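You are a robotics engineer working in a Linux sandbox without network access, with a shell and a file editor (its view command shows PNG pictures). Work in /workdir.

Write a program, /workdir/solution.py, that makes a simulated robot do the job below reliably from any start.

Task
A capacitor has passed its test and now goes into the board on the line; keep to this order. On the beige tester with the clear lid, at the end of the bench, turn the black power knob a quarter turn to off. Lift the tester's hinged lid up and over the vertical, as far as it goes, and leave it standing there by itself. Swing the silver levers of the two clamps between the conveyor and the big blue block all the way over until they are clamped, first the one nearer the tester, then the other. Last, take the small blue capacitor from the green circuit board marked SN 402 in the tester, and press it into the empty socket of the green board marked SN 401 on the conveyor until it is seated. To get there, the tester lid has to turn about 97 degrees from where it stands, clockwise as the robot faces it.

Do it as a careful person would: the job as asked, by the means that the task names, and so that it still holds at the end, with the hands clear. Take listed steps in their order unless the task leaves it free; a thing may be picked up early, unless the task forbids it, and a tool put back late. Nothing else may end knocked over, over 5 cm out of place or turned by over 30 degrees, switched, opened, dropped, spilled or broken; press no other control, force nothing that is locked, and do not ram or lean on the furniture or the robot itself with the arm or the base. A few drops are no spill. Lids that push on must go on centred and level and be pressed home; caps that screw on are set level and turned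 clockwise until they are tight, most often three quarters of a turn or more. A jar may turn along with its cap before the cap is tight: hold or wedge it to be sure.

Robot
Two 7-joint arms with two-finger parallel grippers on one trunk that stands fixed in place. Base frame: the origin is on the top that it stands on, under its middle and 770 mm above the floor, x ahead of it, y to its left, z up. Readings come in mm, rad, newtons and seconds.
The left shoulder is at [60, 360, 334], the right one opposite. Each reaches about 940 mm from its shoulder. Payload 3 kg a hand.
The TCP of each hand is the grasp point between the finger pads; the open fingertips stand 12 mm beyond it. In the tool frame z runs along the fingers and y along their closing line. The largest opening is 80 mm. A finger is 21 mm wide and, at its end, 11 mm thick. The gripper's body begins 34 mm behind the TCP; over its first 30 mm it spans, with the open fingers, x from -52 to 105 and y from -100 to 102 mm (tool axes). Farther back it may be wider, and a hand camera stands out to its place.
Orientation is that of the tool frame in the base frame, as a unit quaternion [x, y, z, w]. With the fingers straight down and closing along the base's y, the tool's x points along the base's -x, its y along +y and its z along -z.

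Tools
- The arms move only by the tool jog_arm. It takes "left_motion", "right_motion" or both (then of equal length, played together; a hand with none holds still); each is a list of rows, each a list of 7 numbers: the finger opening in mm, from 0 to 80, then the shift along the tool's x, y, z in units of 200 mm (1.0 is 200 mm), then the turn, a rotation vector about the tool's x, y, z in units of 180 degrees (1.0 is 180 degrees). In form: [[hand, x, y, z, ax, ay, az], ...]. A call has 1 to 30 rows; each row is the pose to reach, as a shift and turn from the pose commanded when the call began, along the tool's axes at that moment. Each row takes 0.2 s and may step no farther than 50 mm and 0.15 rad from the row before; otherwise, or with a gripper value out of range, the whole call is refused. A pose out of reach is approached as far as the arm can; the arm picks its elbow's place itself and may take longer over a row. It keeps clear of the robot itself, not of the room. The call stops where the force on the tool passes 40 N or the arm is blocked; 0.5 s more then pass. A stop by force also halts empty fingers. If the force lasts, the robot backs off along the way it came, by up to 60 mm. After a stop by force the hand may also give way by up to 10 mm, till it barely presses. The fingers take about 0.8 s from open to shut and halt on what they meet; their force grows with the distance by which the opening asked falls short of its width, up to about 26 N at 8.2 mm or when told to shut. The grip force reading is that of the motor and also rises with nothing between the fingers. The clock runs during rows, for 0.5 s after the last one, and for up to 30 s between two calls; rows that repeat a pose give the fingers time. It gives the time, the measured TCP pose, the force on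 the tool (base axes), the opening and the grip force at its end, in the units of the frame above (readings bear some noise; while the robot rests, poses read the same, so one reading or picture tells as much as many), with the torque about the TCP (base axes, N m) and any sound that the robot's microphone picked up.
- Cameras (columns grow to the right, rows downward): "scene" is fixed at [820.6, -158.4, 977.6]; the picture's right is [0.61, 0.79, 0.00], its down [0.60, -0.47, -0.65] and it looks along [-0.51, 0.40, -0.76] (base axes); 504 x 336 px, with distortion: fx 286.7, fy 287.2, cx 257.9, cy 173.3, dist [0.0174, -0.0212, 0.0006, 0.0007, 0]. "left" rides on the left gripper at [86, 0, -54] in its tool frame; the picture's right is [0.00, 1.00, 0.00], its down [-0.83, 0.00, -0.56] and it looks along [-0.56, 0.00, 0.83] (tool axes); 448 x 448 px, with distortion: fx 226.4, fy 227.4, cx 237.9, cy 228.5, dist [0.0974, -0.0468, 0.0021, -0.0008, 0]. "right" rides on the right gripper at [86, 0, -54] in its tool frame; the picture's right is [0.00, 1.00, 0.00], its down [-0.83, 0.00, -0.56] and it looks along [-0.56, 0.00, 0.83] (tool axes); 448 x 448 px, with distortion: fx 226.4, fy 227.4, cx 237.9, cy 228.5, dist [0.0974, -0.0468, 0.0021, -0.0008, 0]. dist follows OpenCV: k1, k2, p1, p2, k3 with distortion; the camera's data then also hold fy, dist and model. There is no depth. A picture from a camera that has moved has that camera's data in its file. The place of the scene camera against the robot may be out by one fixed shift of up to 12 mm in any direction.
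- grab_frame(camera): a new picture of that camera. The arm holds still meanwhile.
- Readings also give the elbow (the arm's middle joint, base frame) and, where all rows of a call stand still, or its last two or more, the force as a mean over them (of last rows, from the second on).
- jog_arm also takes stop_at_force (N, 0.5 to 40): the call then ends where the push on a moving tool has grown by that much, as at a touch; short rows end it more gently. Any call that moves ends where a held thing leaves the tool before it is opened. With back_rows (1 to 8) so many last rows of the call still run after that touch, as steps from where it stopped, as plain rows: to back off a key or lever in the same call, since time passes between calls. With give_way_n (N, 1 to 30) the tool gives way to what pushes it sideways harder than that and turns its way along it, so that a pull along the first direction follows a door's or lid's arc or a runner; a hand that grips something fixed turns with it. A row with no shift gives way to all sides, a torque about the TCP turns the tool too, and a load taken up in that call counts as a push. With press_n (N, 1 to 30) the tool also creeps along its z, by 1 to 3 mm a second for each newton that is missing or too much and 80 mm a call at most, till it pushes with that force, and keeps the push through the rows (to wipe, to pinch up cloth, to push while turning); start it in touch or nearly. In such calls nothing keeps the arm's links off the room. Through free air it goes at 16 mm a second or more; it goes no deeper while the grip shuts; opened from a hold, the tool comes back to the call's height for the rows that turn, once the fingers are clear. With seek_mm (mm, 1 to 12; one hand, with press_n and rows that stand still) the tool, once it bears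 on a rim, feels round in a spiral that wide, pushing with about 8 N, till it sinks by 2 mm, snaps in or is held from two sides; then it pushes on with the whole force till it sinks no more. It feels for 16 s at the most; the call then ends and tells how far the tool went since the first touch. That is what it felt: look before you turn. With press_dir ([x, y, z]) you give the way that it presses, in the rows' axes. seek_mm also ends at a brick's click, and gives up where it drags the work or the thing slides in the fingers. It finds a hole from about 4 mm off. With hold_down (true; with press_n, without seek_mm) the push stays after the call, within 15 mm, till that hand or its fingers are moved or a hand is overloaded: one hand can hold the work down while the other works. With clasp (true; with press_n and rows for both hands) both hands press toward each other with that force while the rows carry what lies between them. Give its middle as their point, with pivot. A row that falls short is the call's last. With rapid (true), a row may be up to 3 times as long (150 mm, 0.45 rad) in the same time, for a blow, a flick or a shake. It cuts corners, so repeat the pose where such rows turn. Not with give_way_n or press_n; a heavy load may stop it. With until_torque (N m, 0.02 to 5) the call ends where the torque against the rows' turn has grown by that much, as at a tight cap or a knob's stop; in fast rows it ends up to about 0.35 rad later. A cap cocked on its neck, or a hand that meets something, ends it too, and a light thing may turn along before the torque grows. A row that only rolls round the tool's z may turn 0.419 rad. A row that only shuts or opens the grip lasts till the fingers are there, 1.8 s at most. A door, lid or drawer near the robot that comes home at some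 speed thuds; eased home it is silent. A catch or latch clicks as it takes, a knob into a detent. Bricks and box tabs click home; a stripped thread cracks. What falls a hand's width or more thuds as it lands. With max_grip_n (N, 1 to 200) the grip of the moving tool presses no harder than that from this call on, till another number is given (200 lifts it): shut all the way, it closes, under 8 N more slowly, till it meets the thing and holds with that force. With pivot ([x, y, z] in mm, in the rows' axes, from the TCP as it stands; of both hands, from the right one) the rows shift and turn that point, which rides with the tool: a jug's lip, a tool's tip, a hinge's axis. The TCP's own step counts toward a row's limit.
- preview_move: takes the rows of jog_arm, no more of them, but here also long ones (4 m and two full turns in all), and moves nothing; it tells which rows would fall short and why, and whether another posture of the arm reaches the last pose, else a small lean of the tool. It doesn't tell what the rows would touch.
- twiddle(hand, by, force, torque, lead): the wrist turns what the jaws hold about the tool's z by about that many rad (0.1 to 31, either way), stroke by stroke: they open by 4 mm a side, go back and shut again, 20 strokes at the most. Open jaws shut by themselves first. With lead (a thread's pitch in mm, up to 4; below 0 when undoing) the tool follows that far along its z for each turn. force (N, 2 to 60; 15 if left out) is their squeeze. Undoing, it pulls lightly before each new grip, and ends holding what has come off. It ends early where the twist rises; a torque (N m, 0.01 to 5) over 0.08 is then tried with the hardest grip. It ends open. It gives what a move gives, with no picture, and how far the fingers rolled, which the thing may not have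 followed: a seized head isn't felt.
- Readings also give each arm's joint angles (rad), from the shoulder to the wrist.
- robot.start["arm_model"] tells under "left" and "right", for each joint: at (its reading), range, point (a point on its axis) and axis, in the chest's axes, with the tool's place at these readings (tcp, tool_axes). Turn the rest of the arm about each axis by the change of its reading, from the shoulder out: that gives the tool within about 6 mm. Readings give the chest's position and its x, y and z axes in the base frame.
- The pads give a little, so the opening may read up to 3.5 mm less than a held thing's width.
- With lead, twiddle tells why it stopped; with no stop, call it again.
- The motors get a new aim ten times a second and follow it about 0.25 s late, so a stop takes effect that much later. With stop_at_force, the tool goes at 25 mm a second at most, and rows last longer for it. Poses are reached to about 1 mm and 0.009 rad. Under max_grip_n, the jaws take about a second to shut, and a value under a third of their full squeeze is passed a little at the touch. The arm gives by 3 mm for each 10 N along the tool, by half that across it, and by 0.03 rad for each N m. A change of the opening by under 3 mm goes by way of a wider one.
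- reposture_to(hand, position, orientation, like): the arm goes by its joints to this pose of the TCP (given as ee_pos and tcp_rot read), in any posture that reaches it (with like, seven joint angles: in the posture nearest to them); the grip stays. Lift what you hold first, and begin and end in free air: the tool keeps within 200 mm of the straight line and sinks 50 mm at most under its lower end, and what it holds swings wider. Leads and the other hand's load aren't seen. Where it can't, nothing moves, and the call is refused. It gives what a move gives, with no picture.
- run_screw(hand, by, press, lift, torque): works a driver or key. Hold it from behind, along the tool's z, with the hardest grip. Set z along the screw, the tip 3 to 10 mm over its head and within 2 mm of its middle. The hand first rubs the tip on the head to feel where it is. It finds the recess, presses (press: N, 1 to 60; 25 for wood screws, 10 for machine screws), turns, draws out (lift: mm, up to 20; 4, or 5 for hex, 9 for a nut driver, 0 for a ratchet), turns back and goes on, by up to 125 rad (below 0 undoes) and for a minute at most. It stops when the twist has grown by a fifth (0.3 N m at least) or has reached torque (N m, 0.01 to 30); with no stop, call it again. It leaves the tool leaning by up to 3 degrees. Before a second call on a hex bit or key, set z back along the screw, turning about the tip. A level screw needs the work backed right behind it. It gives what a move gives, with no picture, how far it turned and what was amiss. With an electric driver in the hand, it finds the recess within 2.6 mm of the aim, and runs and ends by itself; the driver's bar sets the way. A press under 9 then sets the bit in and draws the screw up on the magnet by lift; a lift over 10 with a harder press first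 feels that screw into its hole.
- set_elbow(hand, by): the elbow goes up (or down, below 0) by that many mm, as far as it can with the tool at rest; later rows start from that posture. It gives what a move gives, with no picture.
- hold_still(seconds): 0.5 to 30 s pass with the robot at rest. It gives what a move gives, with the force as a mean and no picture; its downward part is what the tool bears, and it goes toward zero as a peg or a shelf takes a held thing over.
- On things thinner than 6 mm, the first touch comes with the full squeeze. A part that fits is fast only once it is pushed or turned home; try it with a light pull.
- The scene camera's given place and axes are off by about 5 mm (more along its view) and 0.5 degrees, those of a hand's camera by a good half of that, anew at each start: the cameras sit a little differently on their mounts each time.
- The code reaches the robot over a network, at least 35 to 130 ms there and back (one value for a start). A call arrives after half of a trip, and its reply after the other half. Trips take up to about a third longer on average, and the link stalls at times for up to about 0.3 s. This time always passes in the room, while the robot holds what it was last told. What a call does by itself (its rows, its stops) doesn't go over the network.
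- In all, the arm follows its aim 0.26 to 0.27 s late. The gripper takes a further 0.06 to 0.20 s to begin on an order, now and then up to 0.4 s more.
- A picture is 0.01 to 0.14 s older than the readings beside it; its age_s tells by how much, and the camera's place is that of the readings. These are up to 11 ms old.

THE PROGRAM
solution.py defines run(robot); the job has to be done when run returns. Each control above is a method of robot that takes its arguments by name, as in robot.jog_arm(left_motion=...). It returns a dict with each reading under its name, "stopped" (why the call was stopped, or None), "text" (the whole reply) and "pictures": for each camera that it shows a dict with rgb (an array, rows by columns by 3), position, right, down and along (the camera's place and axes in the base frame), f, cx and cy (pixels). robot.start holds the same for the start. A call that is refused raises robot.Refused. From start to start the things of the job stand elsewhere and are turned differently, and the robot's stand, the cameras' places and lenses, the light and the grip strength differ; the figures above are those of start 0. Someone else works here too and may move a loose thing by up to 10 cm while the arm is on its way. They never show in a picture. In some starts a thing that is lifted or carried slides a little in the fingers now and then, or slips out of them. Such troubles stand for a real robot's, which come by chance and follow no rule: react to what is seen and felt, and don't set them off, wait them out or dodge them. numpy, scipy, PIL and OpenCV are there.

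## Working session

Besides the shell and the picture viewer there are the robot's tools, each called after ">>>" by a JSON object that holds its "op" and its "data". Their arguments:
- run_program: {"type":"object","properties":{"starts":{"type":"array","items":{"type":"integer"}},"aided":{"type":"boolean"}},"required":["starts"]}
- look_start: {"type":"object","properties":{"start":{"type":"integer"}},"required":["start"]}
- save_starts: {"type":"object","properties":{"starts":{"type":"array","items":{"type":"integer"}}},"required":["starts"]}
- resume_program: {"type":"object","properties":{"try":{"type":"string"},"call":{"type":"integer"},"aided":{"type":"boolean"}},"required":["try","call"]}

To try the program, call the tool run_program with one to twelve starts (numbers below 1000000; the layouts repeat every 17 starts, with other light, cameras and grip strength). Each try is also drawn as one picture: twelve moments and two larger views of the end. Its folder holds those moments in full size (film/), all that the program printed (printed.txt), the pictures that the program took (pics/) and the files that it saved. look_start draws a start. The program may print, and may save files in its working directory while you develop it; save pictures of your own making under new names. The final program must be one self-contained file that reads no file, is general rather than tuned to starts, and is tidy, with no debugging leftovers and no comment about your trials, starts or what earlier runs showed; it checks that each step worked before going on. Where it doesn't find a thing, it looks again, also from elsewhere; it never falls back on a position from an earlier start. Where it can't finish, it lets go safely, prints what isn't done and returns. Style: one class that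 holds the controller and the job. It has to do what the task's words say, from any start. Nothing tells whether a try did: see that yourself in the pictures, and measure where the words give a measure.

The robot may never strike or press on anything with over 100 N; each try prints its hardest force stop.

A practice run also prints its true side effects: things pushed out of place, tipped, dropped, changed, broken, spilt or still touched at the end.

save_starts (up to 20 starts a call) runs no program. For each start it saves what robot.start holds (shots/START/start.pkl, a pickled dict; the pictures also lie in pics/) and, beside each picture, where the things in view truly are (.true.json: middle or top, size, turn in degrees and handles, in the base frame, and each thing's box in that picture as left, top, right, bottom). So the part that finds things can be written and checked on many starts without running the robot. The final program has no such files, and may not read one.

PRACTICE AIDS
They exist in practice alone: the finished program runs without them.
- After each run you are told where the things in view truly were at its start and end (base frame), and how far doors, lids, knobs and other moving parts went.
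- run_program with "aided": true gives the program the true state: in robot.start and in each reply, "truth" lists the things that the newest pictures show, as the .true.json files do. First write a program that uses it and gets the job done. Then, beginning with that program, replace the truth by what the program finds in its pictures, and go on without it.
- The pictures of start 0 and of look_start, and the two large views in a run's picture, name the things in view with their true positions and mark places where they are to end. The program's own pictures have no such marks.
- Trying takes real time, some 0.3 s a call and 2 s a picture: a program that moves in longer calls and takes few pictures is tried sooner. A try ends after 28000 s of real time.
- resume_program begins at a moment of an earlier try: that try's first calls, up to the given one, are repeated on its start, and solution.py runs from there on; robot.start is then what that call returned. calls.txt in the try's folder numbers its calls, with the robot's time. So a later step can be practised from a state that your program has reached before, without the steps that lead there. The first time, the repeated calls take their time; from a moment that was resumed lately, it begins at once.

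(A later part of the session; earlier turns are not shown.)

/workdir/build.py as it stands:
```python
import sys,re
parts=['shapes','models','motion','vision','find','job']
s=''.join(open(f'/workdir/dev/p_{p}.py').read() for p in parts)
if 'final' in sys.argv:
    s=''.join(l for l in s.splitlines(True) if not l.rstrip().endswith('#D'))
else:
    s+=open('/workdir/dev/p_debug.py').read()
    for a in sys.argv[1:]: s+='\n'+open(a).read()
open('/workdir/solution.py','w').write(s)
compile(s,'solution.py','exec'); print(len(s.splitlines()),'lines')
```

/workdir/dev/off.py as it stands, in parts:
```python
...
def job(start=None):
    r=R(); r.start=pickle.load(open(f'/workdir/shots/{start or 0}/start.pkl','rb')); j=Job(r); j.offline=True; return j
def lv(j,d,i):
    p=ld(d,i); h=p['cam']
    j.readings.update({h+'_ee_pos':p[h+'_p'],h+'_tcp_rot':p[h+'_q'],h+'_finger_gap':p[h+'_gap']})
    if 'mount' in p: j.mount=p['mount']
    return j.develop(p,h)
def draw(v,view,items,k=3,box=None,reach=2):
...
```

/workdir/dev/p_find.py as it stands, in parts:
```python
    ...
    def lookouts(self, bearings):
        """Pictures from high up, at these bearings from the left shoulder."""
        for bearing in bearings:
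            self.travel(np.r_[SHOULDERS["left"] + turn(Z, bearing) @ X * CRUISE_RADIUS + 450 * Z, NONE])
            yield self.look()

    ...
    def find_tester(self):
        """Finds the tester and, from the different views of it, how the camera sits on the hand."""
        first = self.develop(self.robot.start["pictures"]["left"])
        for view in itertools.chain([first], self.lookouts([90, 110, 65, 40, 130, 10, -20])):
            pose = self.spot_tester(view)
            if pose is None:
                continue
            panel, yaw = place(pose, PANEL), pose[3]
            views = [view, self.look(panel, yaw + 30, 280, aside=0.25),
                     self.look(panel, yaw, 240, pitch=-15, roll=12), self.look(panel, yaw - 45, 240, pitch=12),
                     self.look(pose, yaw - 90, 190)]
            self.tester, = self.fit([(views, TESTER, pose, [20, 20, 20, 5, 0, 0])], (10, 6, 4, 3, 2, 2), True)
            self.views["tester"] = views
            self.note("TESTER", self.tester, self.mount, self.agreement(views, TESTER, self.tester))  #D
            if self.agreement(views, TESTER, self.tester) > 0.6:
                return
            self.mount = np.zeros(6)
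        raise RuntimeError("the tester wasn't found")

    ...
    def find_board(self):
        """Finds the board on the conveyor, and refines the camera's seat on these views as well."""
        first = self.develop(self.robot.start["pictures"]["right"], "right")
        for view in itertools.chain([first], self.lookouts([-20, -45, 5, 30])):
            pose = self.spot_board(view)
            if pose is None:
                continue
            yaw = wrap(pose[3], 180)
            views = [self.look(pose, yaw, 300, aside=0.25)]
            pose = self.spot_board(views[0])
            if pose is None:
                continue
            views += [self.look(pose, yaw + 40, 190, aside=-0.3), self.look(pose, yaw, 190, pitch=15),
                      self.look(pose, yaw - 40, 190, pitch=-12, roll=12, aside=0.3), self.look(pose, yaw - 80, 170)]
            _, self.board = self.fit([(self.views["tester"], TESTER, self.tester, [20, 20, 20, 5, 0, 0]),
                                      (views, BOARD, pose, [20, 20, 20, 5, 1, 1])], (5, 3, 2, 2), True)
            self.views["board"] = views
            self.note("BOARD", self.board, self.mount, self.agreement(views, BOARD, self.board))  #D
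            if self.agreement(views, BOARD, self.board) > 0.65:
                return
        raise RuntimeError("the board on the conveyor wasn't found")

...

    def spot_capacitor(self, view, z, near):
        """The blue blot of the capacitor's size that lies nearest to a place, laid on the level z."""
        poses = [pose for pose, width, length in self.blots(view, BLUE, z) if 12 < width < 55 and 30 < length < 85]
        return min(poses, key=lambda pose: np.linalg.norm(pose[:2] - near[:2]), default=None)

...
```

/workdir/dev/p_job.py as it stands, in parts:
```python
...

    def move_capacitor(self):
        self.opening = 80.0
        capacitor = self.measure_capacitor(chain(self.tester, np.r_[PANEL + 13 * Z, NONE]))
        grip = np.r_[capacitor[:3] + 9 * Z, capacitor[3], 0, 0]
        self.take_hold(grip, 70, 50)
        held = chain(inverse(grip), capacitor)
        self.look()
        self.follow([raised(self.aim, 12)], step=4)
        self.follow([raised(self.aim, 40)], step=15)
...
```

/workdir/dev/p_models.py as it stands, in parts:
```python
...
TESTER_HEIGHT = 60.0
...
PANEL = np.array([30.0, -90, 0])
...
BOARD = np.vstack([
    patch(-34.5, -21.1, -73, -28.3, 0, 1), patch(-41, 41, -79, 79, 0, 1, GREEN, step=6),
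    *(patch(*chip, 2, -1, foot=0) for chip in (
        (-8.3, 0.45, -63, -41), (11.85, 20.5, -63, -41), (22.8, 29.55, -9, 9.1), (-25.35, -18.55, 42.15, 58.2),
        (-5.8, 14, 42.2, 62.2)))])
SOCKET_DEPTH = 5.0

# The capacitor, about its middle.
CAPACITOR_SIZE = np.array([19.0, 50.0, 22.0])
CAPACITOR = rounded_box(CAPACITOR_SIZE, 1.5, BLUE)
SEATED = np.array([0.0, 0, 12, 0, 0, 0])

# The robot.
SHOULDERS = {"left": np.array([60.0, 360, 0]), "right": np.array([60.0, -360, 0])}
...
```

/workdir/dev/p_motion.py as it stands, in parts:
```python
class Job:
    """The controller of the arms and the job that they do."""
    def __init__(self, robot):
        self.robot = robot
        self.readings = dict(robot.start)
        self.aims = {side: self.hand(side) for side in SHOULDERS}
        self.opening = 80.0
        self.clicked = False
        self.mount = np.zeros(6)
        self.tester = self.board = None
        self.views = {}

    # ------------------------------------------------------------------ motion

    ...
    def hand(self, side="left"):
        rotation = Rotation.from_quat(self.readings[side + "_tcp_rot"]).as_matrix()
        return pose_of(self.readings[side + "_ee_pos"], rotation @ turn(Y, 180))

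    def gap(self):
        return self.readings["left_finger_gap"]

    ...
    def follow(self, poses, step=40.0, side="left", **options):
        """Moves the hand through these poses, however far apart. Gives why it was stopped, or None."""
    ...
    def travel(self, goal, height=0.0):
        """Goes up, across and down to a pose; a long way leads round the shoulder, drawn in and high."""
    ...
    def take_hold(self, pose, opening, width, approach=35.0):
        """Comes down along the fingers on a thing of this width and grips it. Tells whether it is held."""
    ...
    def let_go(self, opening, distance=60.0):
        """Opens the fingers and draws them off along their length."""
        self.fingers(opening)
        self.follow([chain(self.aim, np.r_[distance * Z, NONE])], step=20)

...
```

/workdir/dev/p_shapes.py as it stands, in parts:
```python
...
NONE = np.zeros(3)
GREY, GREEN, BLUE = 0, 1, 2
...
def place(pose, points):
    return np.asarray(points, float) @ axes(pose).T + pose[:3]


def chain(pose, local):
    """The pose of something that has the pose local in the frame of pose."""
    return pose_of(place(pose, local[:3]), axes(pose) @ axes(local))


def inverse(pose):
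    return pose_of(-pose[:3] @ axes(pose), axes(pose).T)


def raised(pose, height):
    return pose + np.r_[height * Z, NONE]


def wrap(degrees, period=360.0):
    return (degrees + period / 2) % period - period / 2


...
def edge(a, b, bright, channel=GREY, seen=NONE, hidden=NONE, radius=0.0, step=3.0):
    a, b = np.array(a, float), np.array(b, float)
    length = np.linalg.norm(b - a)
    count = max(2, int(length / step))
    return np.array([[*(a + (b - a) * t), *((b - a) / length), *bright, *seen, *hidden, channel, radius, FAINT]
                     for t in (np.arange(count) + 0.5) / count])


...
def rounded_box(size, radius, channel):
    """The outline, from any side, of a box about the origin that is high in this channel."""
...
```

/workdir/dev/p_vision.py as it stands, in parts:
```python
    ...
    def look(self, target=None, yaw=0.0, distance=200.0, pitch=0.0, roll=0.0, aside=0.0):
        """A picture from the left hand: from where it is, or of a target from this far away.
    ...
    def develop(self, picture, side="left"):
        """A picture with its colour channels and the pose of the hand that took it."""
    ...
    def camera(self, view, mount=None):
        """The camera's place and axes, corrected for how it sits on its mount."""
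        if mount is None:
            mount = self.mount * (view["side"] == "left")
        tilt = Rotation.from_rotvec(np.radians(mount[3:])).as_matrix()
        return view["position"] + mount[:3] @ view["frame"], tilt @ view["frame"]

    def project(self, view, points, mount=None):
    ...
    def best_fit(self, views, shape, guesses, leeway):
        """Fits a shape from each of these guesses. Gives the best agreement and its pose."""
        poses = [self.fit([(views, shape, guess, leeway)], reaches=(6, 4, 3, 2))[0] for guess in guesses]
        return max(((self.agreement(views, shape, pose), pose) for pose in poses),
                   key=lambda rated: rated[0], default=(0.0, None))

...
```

View /workdir/v/s.png

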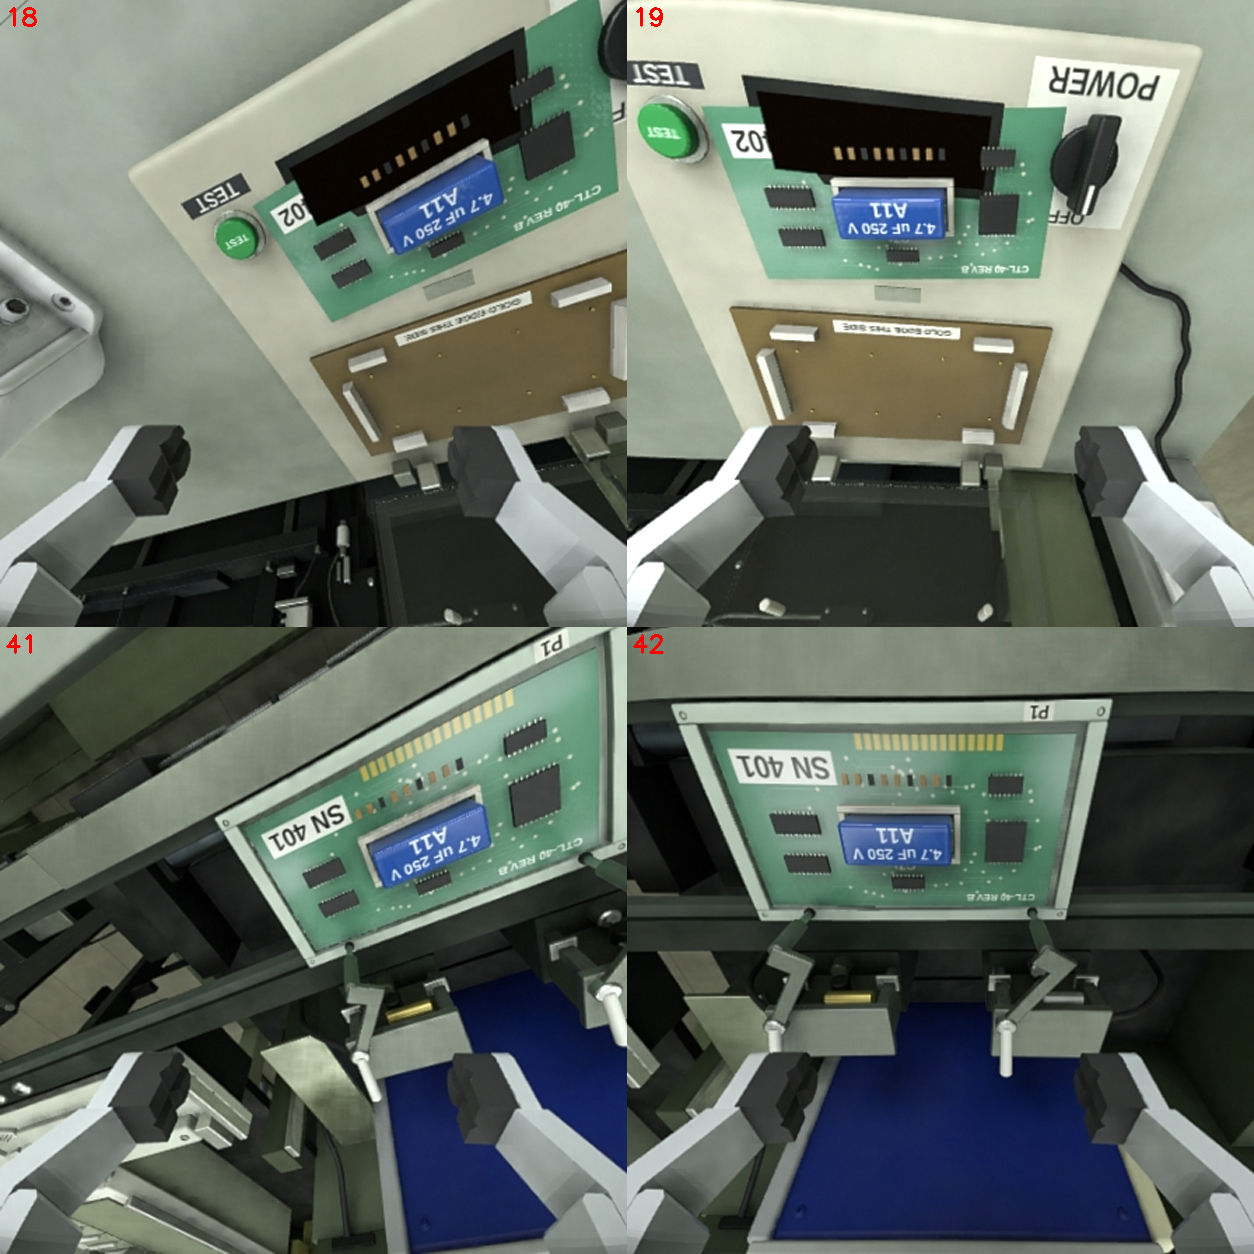

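```bash
cd /workdir; cat > t.py <<'E'
exec(open('/workdir/dev/off.py').read())
j=job(0)
ims=[]
for i in (20,21,22,24,30,34):
    v=lv(j,'013_start0',i)
    c=j.project(v,place(v['hand'],np.array([[0,0,-8.]])))[0].astype(int)
    im=v['rgb'][c[1]-55:c[1]+45,c[0]-80:c[0]+80,::-1]
    ims.append(cv2.resize(im,None,fx=4,fy=4,interpolation=cv2.INTER_CUBIC))
cv2.imwrite('v/s.png',np.vstack([np.hstack(ims[k:k+2]) for k in (0,2,4)]))
E
python3 t.py
```

```text
(no output)
```

View /workdir/v/s.png

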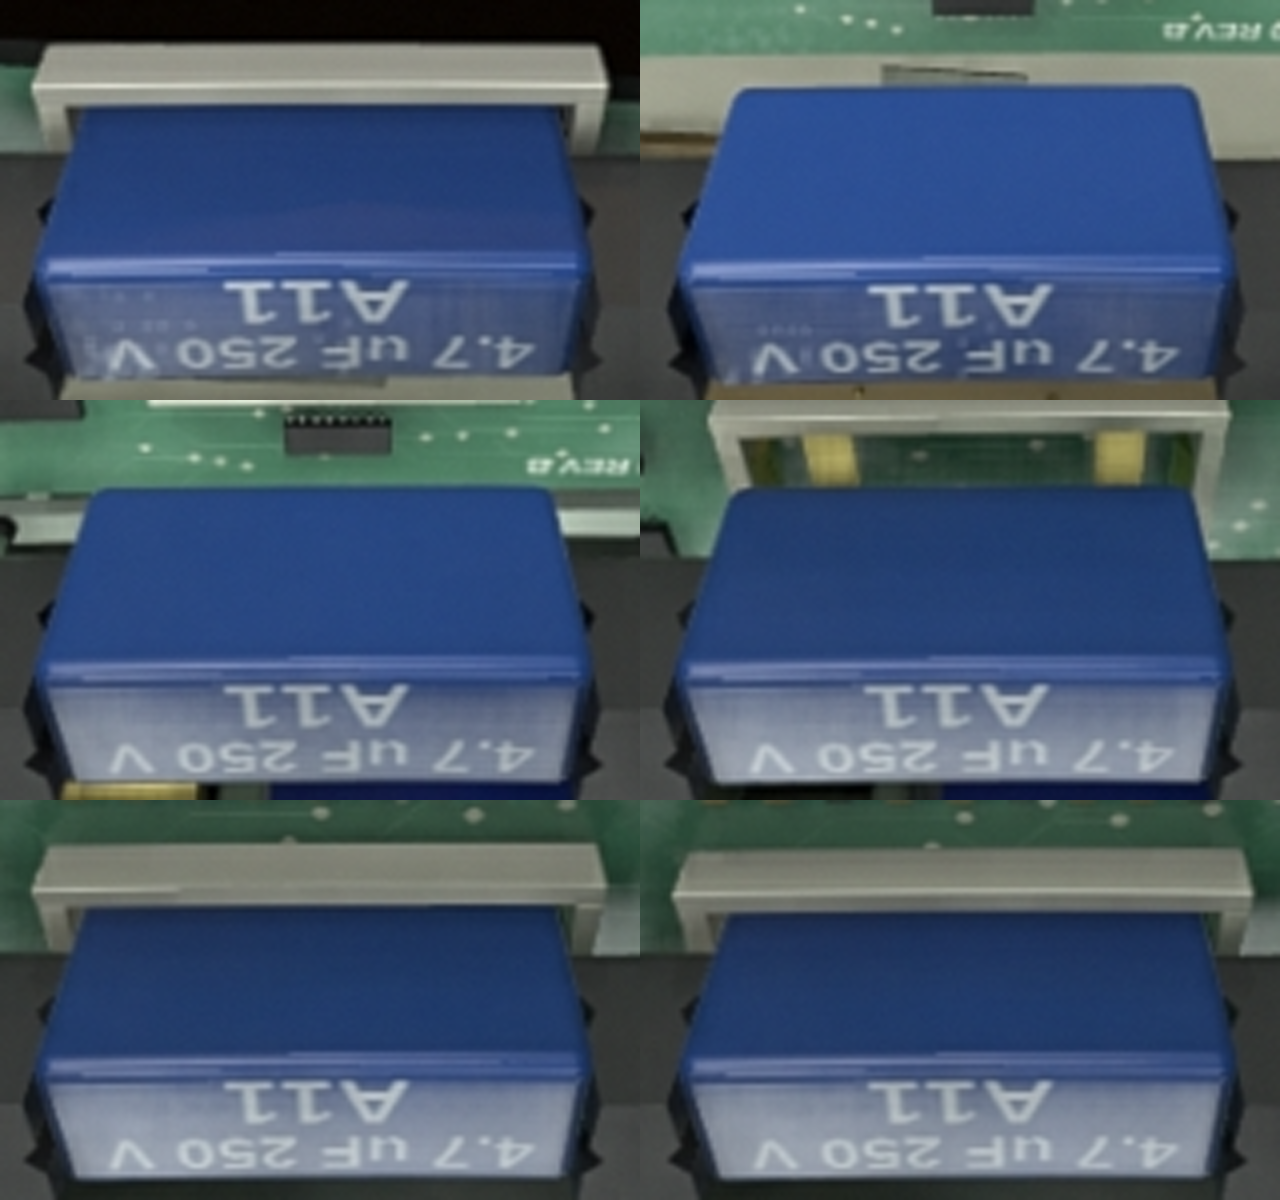

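```bash
cd /workdir; cat > t.py <<'E'
exec(open('/workdir/dev/off.py').read())
j=job(0)
V={i:lv(j,'013_start0',i) for i in (18,19,20,21,22,23,24,25,41,42)}
print(j.mount)
def shape(size,r,lx):
    box=rounded_box(np.array(size),r,BLUE)
    lab=[edge((s*lx,-20,size[2]/2),(s*lx,20,size[2]/2),-s*X,GREY,seen=s*X,step=1.5) for s in (-1,1)]
    return np.vstack([box]+lab)
for size,r,lx in (((19,50,22),1.5,8),((19,50,22),1.5,7.5),((19,50,22),1.5,7),((19,50,22),2,7.5),((19,49.6,22),2,7.5),((19,50,22),1,7.5)):
    S=shape(size,r,lx); print(size,r,lx)
    for i in (21,22,23,24):
        v=V[i]; a,p=j.best_fit([v],S,[chain(v['hand'],np.array([0,0,-8,0,0,0.]))],[8,1,8,2,20,2])
        print('  ',i,round(a,2),chain(inverse(v['hand']),p))
S=shape((19,50,22),1.5,7.5); ims=[]
for i in (21,22):
    v=V[i]; a,p=j.best_fit([v],S,[chain(v['hand'],np.array([0,0,-8,0,0,0.]))],[8,1,8,2,20,2])
    ims.append(draw(j,v,[(S,p)],k=8,box=160)[200:1080])
cv2.imwrite('v/s.png',np.vstack(ims))
E
python3 t.py
```

```text
[ 4.81 -1.48  4.45  0.2   0.23  0.12]
(19, 50, 22) 1.5 8
   21 0.91 [ 0.51 -0.22 -8.26  0.37  0.29 -0.31]
   22 0.8 [-0.03 -0.29 -7.69  1.35  0.08  0.73]
   23 0.83 [ 0.32 -0.46 -7.93  1.41  0.05  0.74]
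   24 0.82 [-0.14 -0.35 -7.77  0.82  0.34  0.42]
(19, 50, 22) 1.5 7.5
   21 0.85 [ 0.71 -0.36 -8.43  0.53 -0.73 -0.22]
   22 0.8 [-0.05 -0.29 -7.68  1.35 -1.12  0.73]
   23 0.83 [ 0.35 -0.47 -7.97  1.43 -1.05  0.79]
   24 0.82 [-0.1  -0.36 -7.81  0.89 -0.76  0.5 ]
(19, 50, 22) 1.5 7
   21 0.83 [ 0.86 -0.45 -8.56  0.72 -1.8  -0.1 ]
   22 0.8 [ 0.01 -0.33 -7.76  1.56 -2.26  0.9 ]
   23 0.82 [ 0.35 -0.49 -8.    1.51 -2.23  0.88]
   24 0.82 [-0.09 -0.37 -7.85  1.02 -1.92  0.62]
(19, 50, 22) 2 7.5
   21 0.91 [-0.4  -0.16 -7.71  0.68 -0.98 -0.13]
   22 0.8 [-0.79 -0.31 -7.29  1.45 -0.96  0.78]
   23 0.82 [-0.5  -0.46 -7.46  1.34 -1.08  0.63]
   24 0.82 [-0.93 -0.33 -7.31  0.81 -0.8   0.36]
(19, 49.6, 22) 2 7.5
   21 0.87 [-0.44 -0.31 -7.68  0.57 -0.98 -0.19]
   22 0.8 [-1.19 -0.27 -6.95  1.46 -1.33  0.81]
   23 0.83 [-0.8  -0.42 -7.23  1.57 -1.29  0.87]
   24 0.81 [-1.26 -0.3  -7.06  0.91 -1.    0.5 ]
(19, 50, 22) 1 7.5
   21 0.82 [ 1.93 -0.63 -9.22  0.48 -0.49 -0.26]
   22 0.67 [ 0.65 -0.28 -8.02  1.37 -1.46  0.72]
   23 0.72 [ 0.96 -0.44 -8.22  1.24 -1.51  0.61]
   24 0.79 [ 0.55 -0.34 -8.12  0.94 -1.09  0.55]
```

View /workdir/v/s.png

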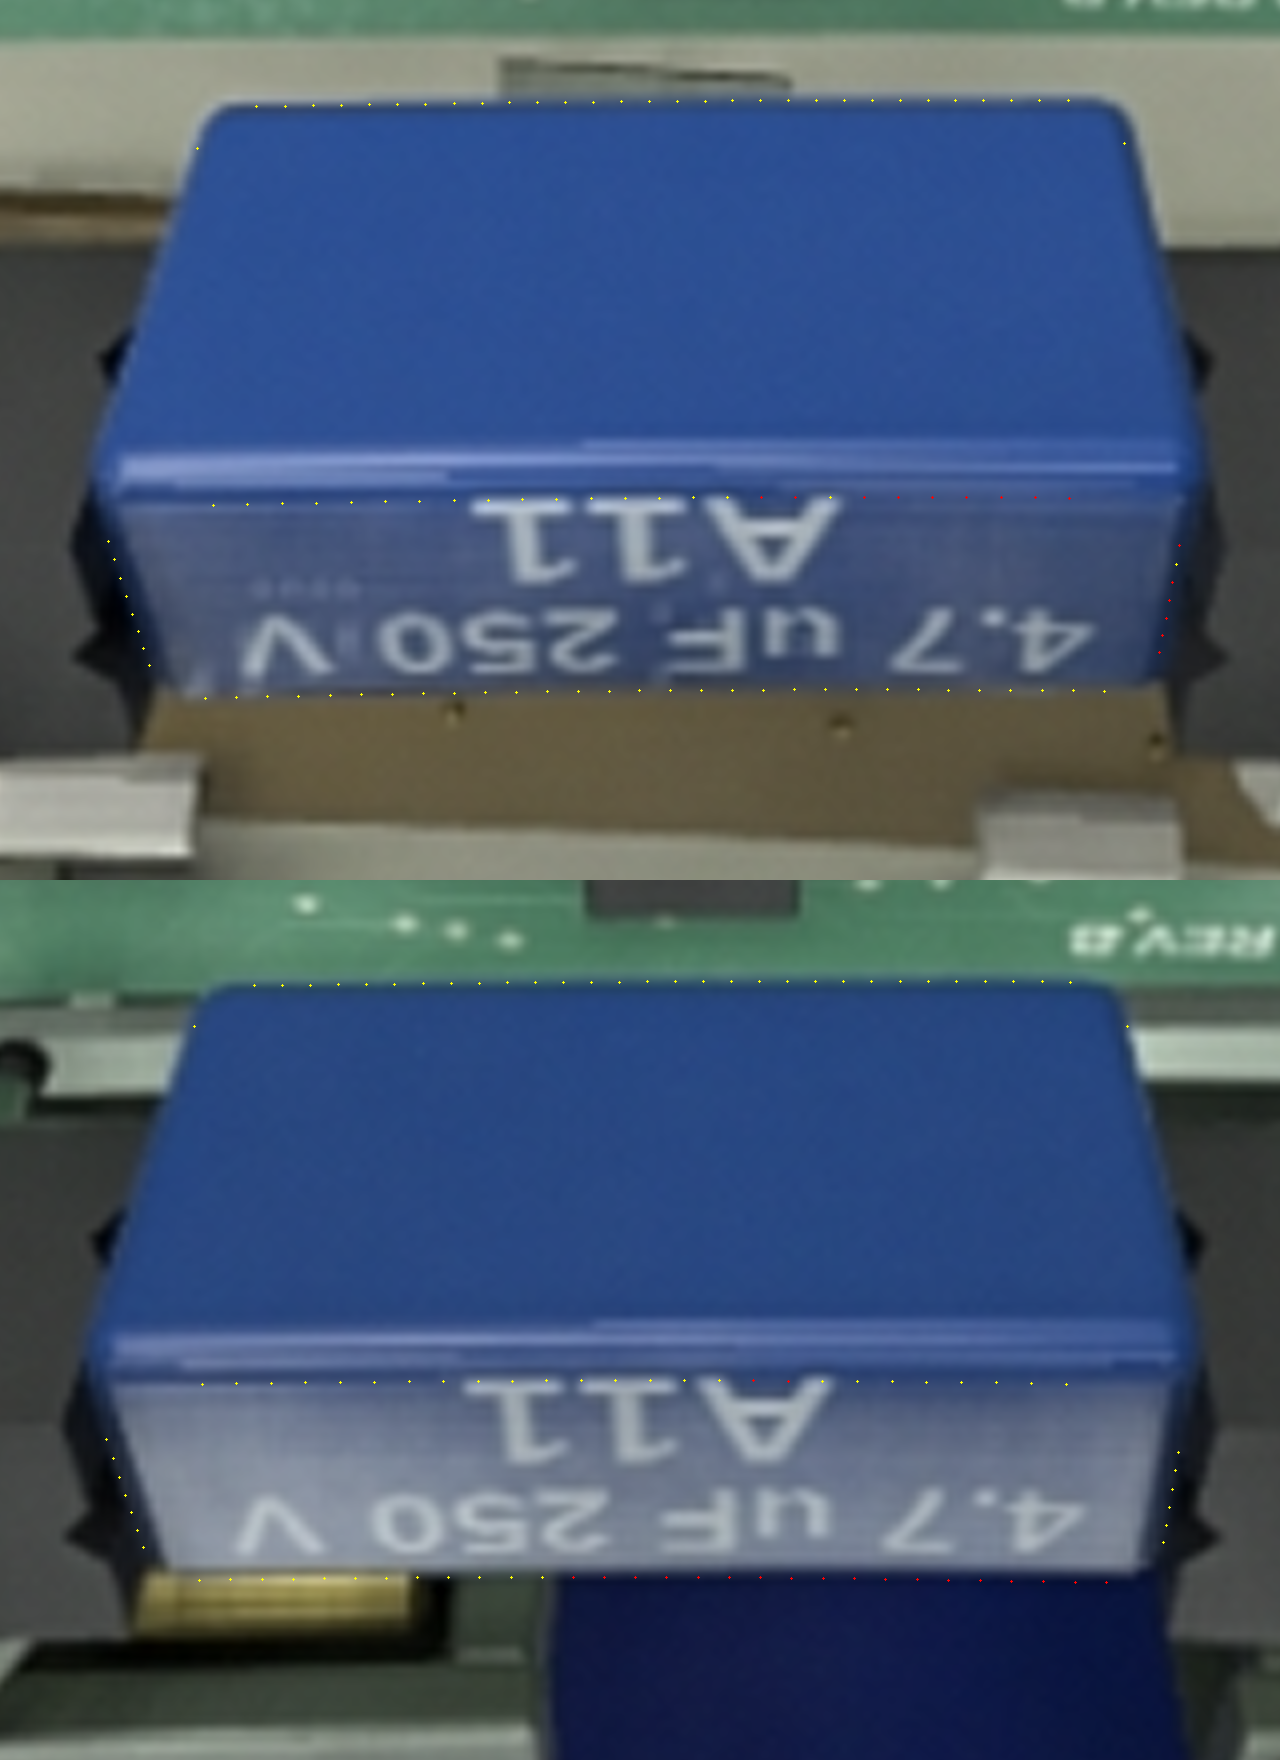

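```bash
cd /workdir; cat > t.py <<'E'
exec(open('/workdir/dev/off.py').read())
j=job(0)
V={i:lv(j,'013_start0',i) for i in (18,19,20,21,22,23,24,25,41,42)}
def shape(size,r,lx):
    box=rounded_box(np.array(size),r,BLUE)
    lab=[edge((s*lx,-20,size[2]/2),(s*lx,20,size[2]/2),-s*X,GREY,seen=s*X,step=1.5) for s in (-1,1)]
    return np.vstack([box]+lab)
for size,r,lx in (((19,50,22),1.5,8),((19,50,22),2,8),((19,50,22),2,7.5),((19,50,22),1,8),((19,50,22.5),1.5,8)):
    S=shape(size,r,lx); print(size,r,lx)
    for i in (21,22,23,24):
        v=dict(V[i],gap=80); a,p=j.best_fit([v],S,[chain(v['hand'],np.array([0,0,-8,0,0,0.]))],[8,1,8,2,20,2])
        print('  ',i,round(a,2),chain(inverse(v['hand']),p))
    T=S[S[:,2]>-5]
    for ids,g in (((18,19),[71,711.5,73,5,0,0]),((41,42),[574.7,71.7,168,-1,0,0]),((18,19,20),[71,711.5,73,5,0,0])):
        vs=[dict(V[i],gap=80) for i in ids]
        print('  ',ids,*j.best_fit(vs,T,[np.array(g,float)],[10,10,10,10,10,10]))
    print(chain(V[20]['hand'],np.array([0,0,-8,0,0,0.])))
S=shape((19,50,22),1.5,8); ims=[]
for i in (21,24):
    v=dict(V[i],gap=80); a,p=j.best_fit([v],S,[chain(v['hand'],np.array([0,0,-8,0,0,0.]))],[8,1,8,2,20,2])
    ims.append(draw(j,v,[(S,p)],k=8,box=160)[250:1000])
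cv2.imwrite('v/s.png',np.vstack(ims))
E
python3 t.py
```

```text
(19, 50, 22) 1.5 8
   21 0.94 [ 0.19 -0.13 -8.08 -0.12  0.36 -0.52]
   22 0.85 [-0.14 -0.24 -7.64  0.57  0.13  0.2 ]
   23 0.88 [ 0.07 -0.39 -7.81  0.15  0.17 -0.01]
   24 0.88 [-0.27 -0.31 -7.7   0.13  0.38 -0.02]
   (18, 19) 0.8932584269662921 [ 71.76 711.61  73.43   5.46  -8.07   1.72]
   (41, 42) 0.9382022471910112 [574.6   71.74 167.35  -0.66  -0.37  -0.64]
   (18, 19, 20) 0.9580152671755725 [ 71.98 711.56  72.6    4.6   -7.53  -1.18]
[ 72.4  711.98  72.9    4.47   0.    -0.11]
(19, 50, 22) 2 8
   21 0.93 [-0.5  -0.1  -7.61  0.27  0.06 -0.39]
   22 0.85 [-0.78 -0.21 -7.29  0.57  0.23  0.12]
   23 0.87 [-0.57 -0.36 -7.4   0.38  0.05 -0.04]
   24 0.87 [-0.91 -0.27 -7.31  0.17  0.31 -0.13]
   (18, 19) 0.9314285714285714 [ 71.76 711.58  73.93   5.35  -8.73   1.25]
   (41, 42) 0.9397590361445783 [574.5   71.73 167.89  -0.87  -0.57  -1.17]
   (18, 19, 20) 0.937984496124031 [ 72.09 711.61  72.76   4.57  -8.31  -1.16]
[ 72.4  711.98  72.9    4.47   0.    -0.11]
(19, 50, 22) 2 7.5
   21 0.93 [-0.5  -0.1  -7.66  0.18 -0.96 -0.44]
   22 0.85 [-0.78 -0.21 -7.31  0.53 -0.86  0.11]
   23 0.87 [-0.57 -0.37 -7.43  0.37 -1.   -0.02]
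   24 0.87 [-0.91 -0.27 -7.34  0.22 -0.74 -0.07]
   (18, 19) 0.6703910614525139 [ 72.44 711.66  74.44   5.33 -15.13   2.05]
   (41, 42) 0.9397590361445783 [574.55  71.75 168.15  -0.79  -3.15  -1.04]
   (18, 19, 20) 0.8726591760299626 [ 71.21 711.5   73.39   4.91  -0.44  -0.43]
[ 72.4  711.98  72.9    4.47   0.    -0.11]
(19, 50, 22) 1 8
   21 0.89 [ 0.73 -0.15 -8.5  -0.61  0.84 -0.68]
   22 0.75 [ 0.53 -0.26 -7.93  0.8  -0.28  0.32]
   23 0.86 [ 0.66 -0.41 -8.13  0.14  0.06  0.11]
   24 0.85 [ 0.36 -0.32 -7.99  0.45  0.06  0.22]
   (18, 19) 0.9111111111111111 [ 71.85 711.61  72.83   5.25  -7.66   0.82]
   (41, 42) 0.9111111111111111 [575.28  71.6  167.98  -1.11 -10.6   -2.52]
   (18, 19, 20) 0.9381818181818182 [ 71.89 711.56  72.42   4.65  -6.87  -1.01]
[ 72.4  711.98  72.9    4.47   0.    -0.11]
(19, 50, 22.5) 1.5 8
   21 0.72 [ 0.13 -0.13 -8.31 -0.29  0.44 -0.56]
   22 0.75 [ 0.31 -0.24 -7.78  0.74 -1.34  0.29]
   23 0.76 [ 0.48 -0.37 -7.9   0.67 -1.4   0.29]
   24 0.75 [ 0.12 -0.3  -7.81  0.6  -1.08  0.32]
   (18, 19) 0.9157303370786517 [ 71.79 711.61  73.17   5.4   -8.02   1.42]
   (41, 42) 0.9438202247191011 [574.64  71.72 167.06  -0.74  -0.5   -0.83]
   (18, 19, 20) 0.9541984732824428 [ 72.01 711.57  72.35   4.58  -7.52  -1.2 ]
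[ 72.4  711.98  72.9    4.47   0.    -0.11]
```

```bash
cd /workdir; python3 - <<'E'
import re
p='dev/p_models.py'; s=open(p).read()
s=s.replace("SOCKET_DEPTH = 5.0\n","")
s=s.replace('''# The capacitor, about its middle.
CAPACITOR_SIZE = np.array([19.0, 50.0, 22.0])
CAPACITOR = rounded_box(CAPACITOR_SIZE, 1.5, BLUE)
SEATED = np.array([0.0, 0, 12, 0, 0, 0])
''','''# The capacitor, about its middle: its outline, the same with the borders of the label on its top,
# and the part of the outline that shows over a socket's rim.
CAPACITOR_LENGTH = 50.0
OUTLINE = rounded_box((19, CAPACITOR_LENGTH, 22), 1.5, BLUE)
LABELLED = np.vstack([OUTLINE, *(edge((8 * s, -20, 11), (8 * s, 20, 11), -s * X, seen=s * X, step=1.5)
                                 for s in (-1, 1))])
OVER_RIM = OUTLINE[OUTLINE[:, 2] > -5]
CAPACITOR_GRIP = 10.5
SEATED = np.array([0.0, 0, 11, 0, 0, 0])
''')
open(p,'w').write(s)

p='dev/p_find.py'; s=open(p).read()
s=s.replace('''        first = self.develop(self.robot.start["pictures"]["left"])
        for view in itertools.chain([first], self.lookouts([90,''','''        for view in itertools.chain([self.first["left"]], self.lookouts([90,''')
s=s.replace('''        first = self.develop(self.robot.start["pictures"]["right"], "right")
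        for view in itertools.chain([first], self''','''        for view in itertools.chain([self.first["right"]], self''')
s=s[:s.index("    def spot_capacitor")]+'''    def spot_capacitor(self, view, near):
        """The blue blots of about the capacitor's size, on the level of a place, the nearest to it first."""
        poses = [pose for pose, width, length in self.blots(view, BLUE, near[2])
                 if 12 < width < 60 and 25 < length < 100]
        return sorted(poses, key=lambda pose: np.linalg.norm(pose[:2] - near[:2]))

    def sight_capacitor(self, near, distance):
        """Takes two views of a place from this far away. Gives them and where the blot lies, or None."""
        views, normal, moment = [], np.zeros((3, 3)), np.zeros(3)
        for swivel, aside in ((-25, 0.3), (0, -0.15)):
            views.append(self.look(near, near[3] + swivel, distance, aside=aside))
            blots = self.spot_capacitor(views[-1], near)
            if not blots:
                return views, None
            near, eye = blots[0], self.camera(views[-1])[0]
            ray = (near[:3] - eye) / np.linalg.norm(near[:3] - eye)
            normal += np.eye(3) - np.outer(ray, ray)
            moment += eye - ray * (ray @ eye)
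        return views, np.r_[np.linalg.solve(normal, moment), near[3:]]

    def measure_capacitor(self, near):
        """The pose of the capacitor, as if it stood upright, from close views of a place; None if it isn't there."""
        views, rough = self.sight_capacitor(near, 170)
        if rough is None:
            return None
        guesses = [rough + [0, 0, -sink, 0, pitch, 0] for sink in (2, 8) for pitch in (0, 90)]
        agreement, pose = max((self.best_fit(views, shape, guesses[:count], [10, 10, 10, 10, 1, 2])
                               for shape, count in ((OUTLINE, 4),)), key=lambda rated: rated[0])
        self.note("CAPACITOR", agreement, pose, rough)  #D
        return pose if agreement > 0.55 else None

    def find_capacitor(self, near, known):
        """Finds the capacitor near a place whose height is known or not, else anywhere on the bench."""
        self.opening = 80.0
        pose = self.measure_capacitor(near) if known else None
        if pose is not None:
            return pose
        near = np.r_[near[:2], TESTER_HEIGHT, NONE]
        above = (self.look(near, swivel, 420) for swivel in (0, -60))
        for view in itertools.chain(above, self.lookouts([-30, 0, 30, 60, 90, 120])):
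            for blot in self.spot_capacitor(view, near)[:2]:
                _, rough = self.sight_capacitor(blot, 340)
                self.note("rough", blot, rough)  #D
                if rough is not None and -10 < rough[2] < 250:
                    pose = self.measure_capacitor(rough)
                    if pose is not None:
                        return pose
        raise RuntimeError("the capacitor wasn't found")

    def in_hand(self, view, held):
        """How the capacitor sits in the hand, where it may have slid from held; None if it isn't made out."""
        slides = [[x, 0, z, 0, pitch, 0] for x in (-6, 0, 6) for z in (-6, 0, 4) for pitch in (-20, 0, 20)]
        for guesses in ([held], held + slides):
            agreement, pose = self.best_fit([dict(view, gap=80.0)], LABELLED,
                                            [chain(view["hand"], guess) for guess in guesses], [8, 8, 8, 5, 20, 5])
            self.note("held", agreement, chain(inverse(view["hand"]), pose))  #D
            if agreement > 0.7:
                return chain(inverse(view["hand"]), pose)
        return None

'''
open(p,'w').write(s)

p='dev/p_motion.py'; s=open(p).read()
s=s.replace('''        self.views = {}
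''','''        self.views = {}
        self.first = {side: self.develop(robot.start["pictures"][side], side) for side in SHOULDERS}
''')
open(p,'w').write(s)

p='dev/p_job.py'; s=open(p).read()
s=s[:s.index("    def move_capacitor")]+'''    def holding(self):
        return self.gap() > CAPACITOR_LENGTH - 6

    def insert(self, held):
        """Carries the capacitor to the socket, lines it up by eye and presses it home, unless it is lost."""
        def over(height):
            return chain(raised(chain(self.board, SEATED), height), inverse(held))

        for height in (40, 12, 12, 12, 12, 12, 12):
            self.travel(over(height))
            if not self.holding():
                return
            view = self.look()
            now = self.in_hand(view, held)
            if now is None:
                continue
            slid, held = np.linalg.norm(now[:3] - held[:3]), now
            agreement, board = self.best_fit([view], BOARD, [self.board], [5, 5, 0, 2, 0, 0])
            self.note("board", agreement, board)  #D
            if agreement > 0.5:
                self.board = board
            if height > 20 or slid > 1.5:
                continue
            self.follow([over(9)])
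            self.follow([over(-3)], step=3, stop_at_force=6)
            self.note("depth", self.hand()[2] - over(0)[2])  #D
            if self.hand()[2] < over(3)[2]:
                self.follow([over(-8)], step=2)
                self.look()  #D
                self.follow([over(-1)], step=4)
                return
            self.follow([raised(self.aim, 6)])

    def move_capacitor(self):
        near, known = chain(self.tester, np.r_[PANEL + 13 * Z, NONE]), True
        for attempt in range(7):
            near = self.find_capacitor(near, known)
            offset = chain(inverse(chain(self.board, SEATED)), near)
            self.note("offset", offset)  #D
            if np.linalg.norm(offset[:2]) < 3 and abs(offset[2]) < 1.8:
                return
            grip = np.r_[near[:3] + CAPACITOR_GRIP * Z, wrap(near[3], 180), 0, 0]
            if attempt < 6 and self.take_hold(grip, 70, CAPACITOR_LENGTH):
                self.look()  #D
                self.follow([raised(self.aim, 12)], step=4)
                self.insert(np.r_[-CAPACITOR_GRIP * Z, NONE])
                near, known = raised(self.hand(), -CAPACITOR_GRIP), self.holding()
                self.let_go(66, 40)
        raise RuntimeError("the capacitor isn't seated")

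    def run(self):
        steps = [("switching the tester off", self.switch_off), ("opening the lid", self.open_lid),
                 ("closing the clamps", self.close_clamps), ("seating the capacitor", self.move_capacitor)]
        done = 0
        try:
            self.follow([np.r_[SHOULDERS["right"] + [340, 0, max(self.hand("right")[2], 420)], NONE]], side="right")
            for _, step in steps:
                self.note("==", _)  #D
                step()
                done += 1
            print("The job is done.")
        except (RuntimeError, self.robot.Refused) as trouble:
            print(f"Stopped, because {trouble}. Not done:", ", ".join(name for name, _ in steps[done:]))
        self.let_go(80)


def run(robot):
    Job(robot).run()
'''
open(p,'w').write(s)
E
python3 build.py
```

```text
806 lines
```

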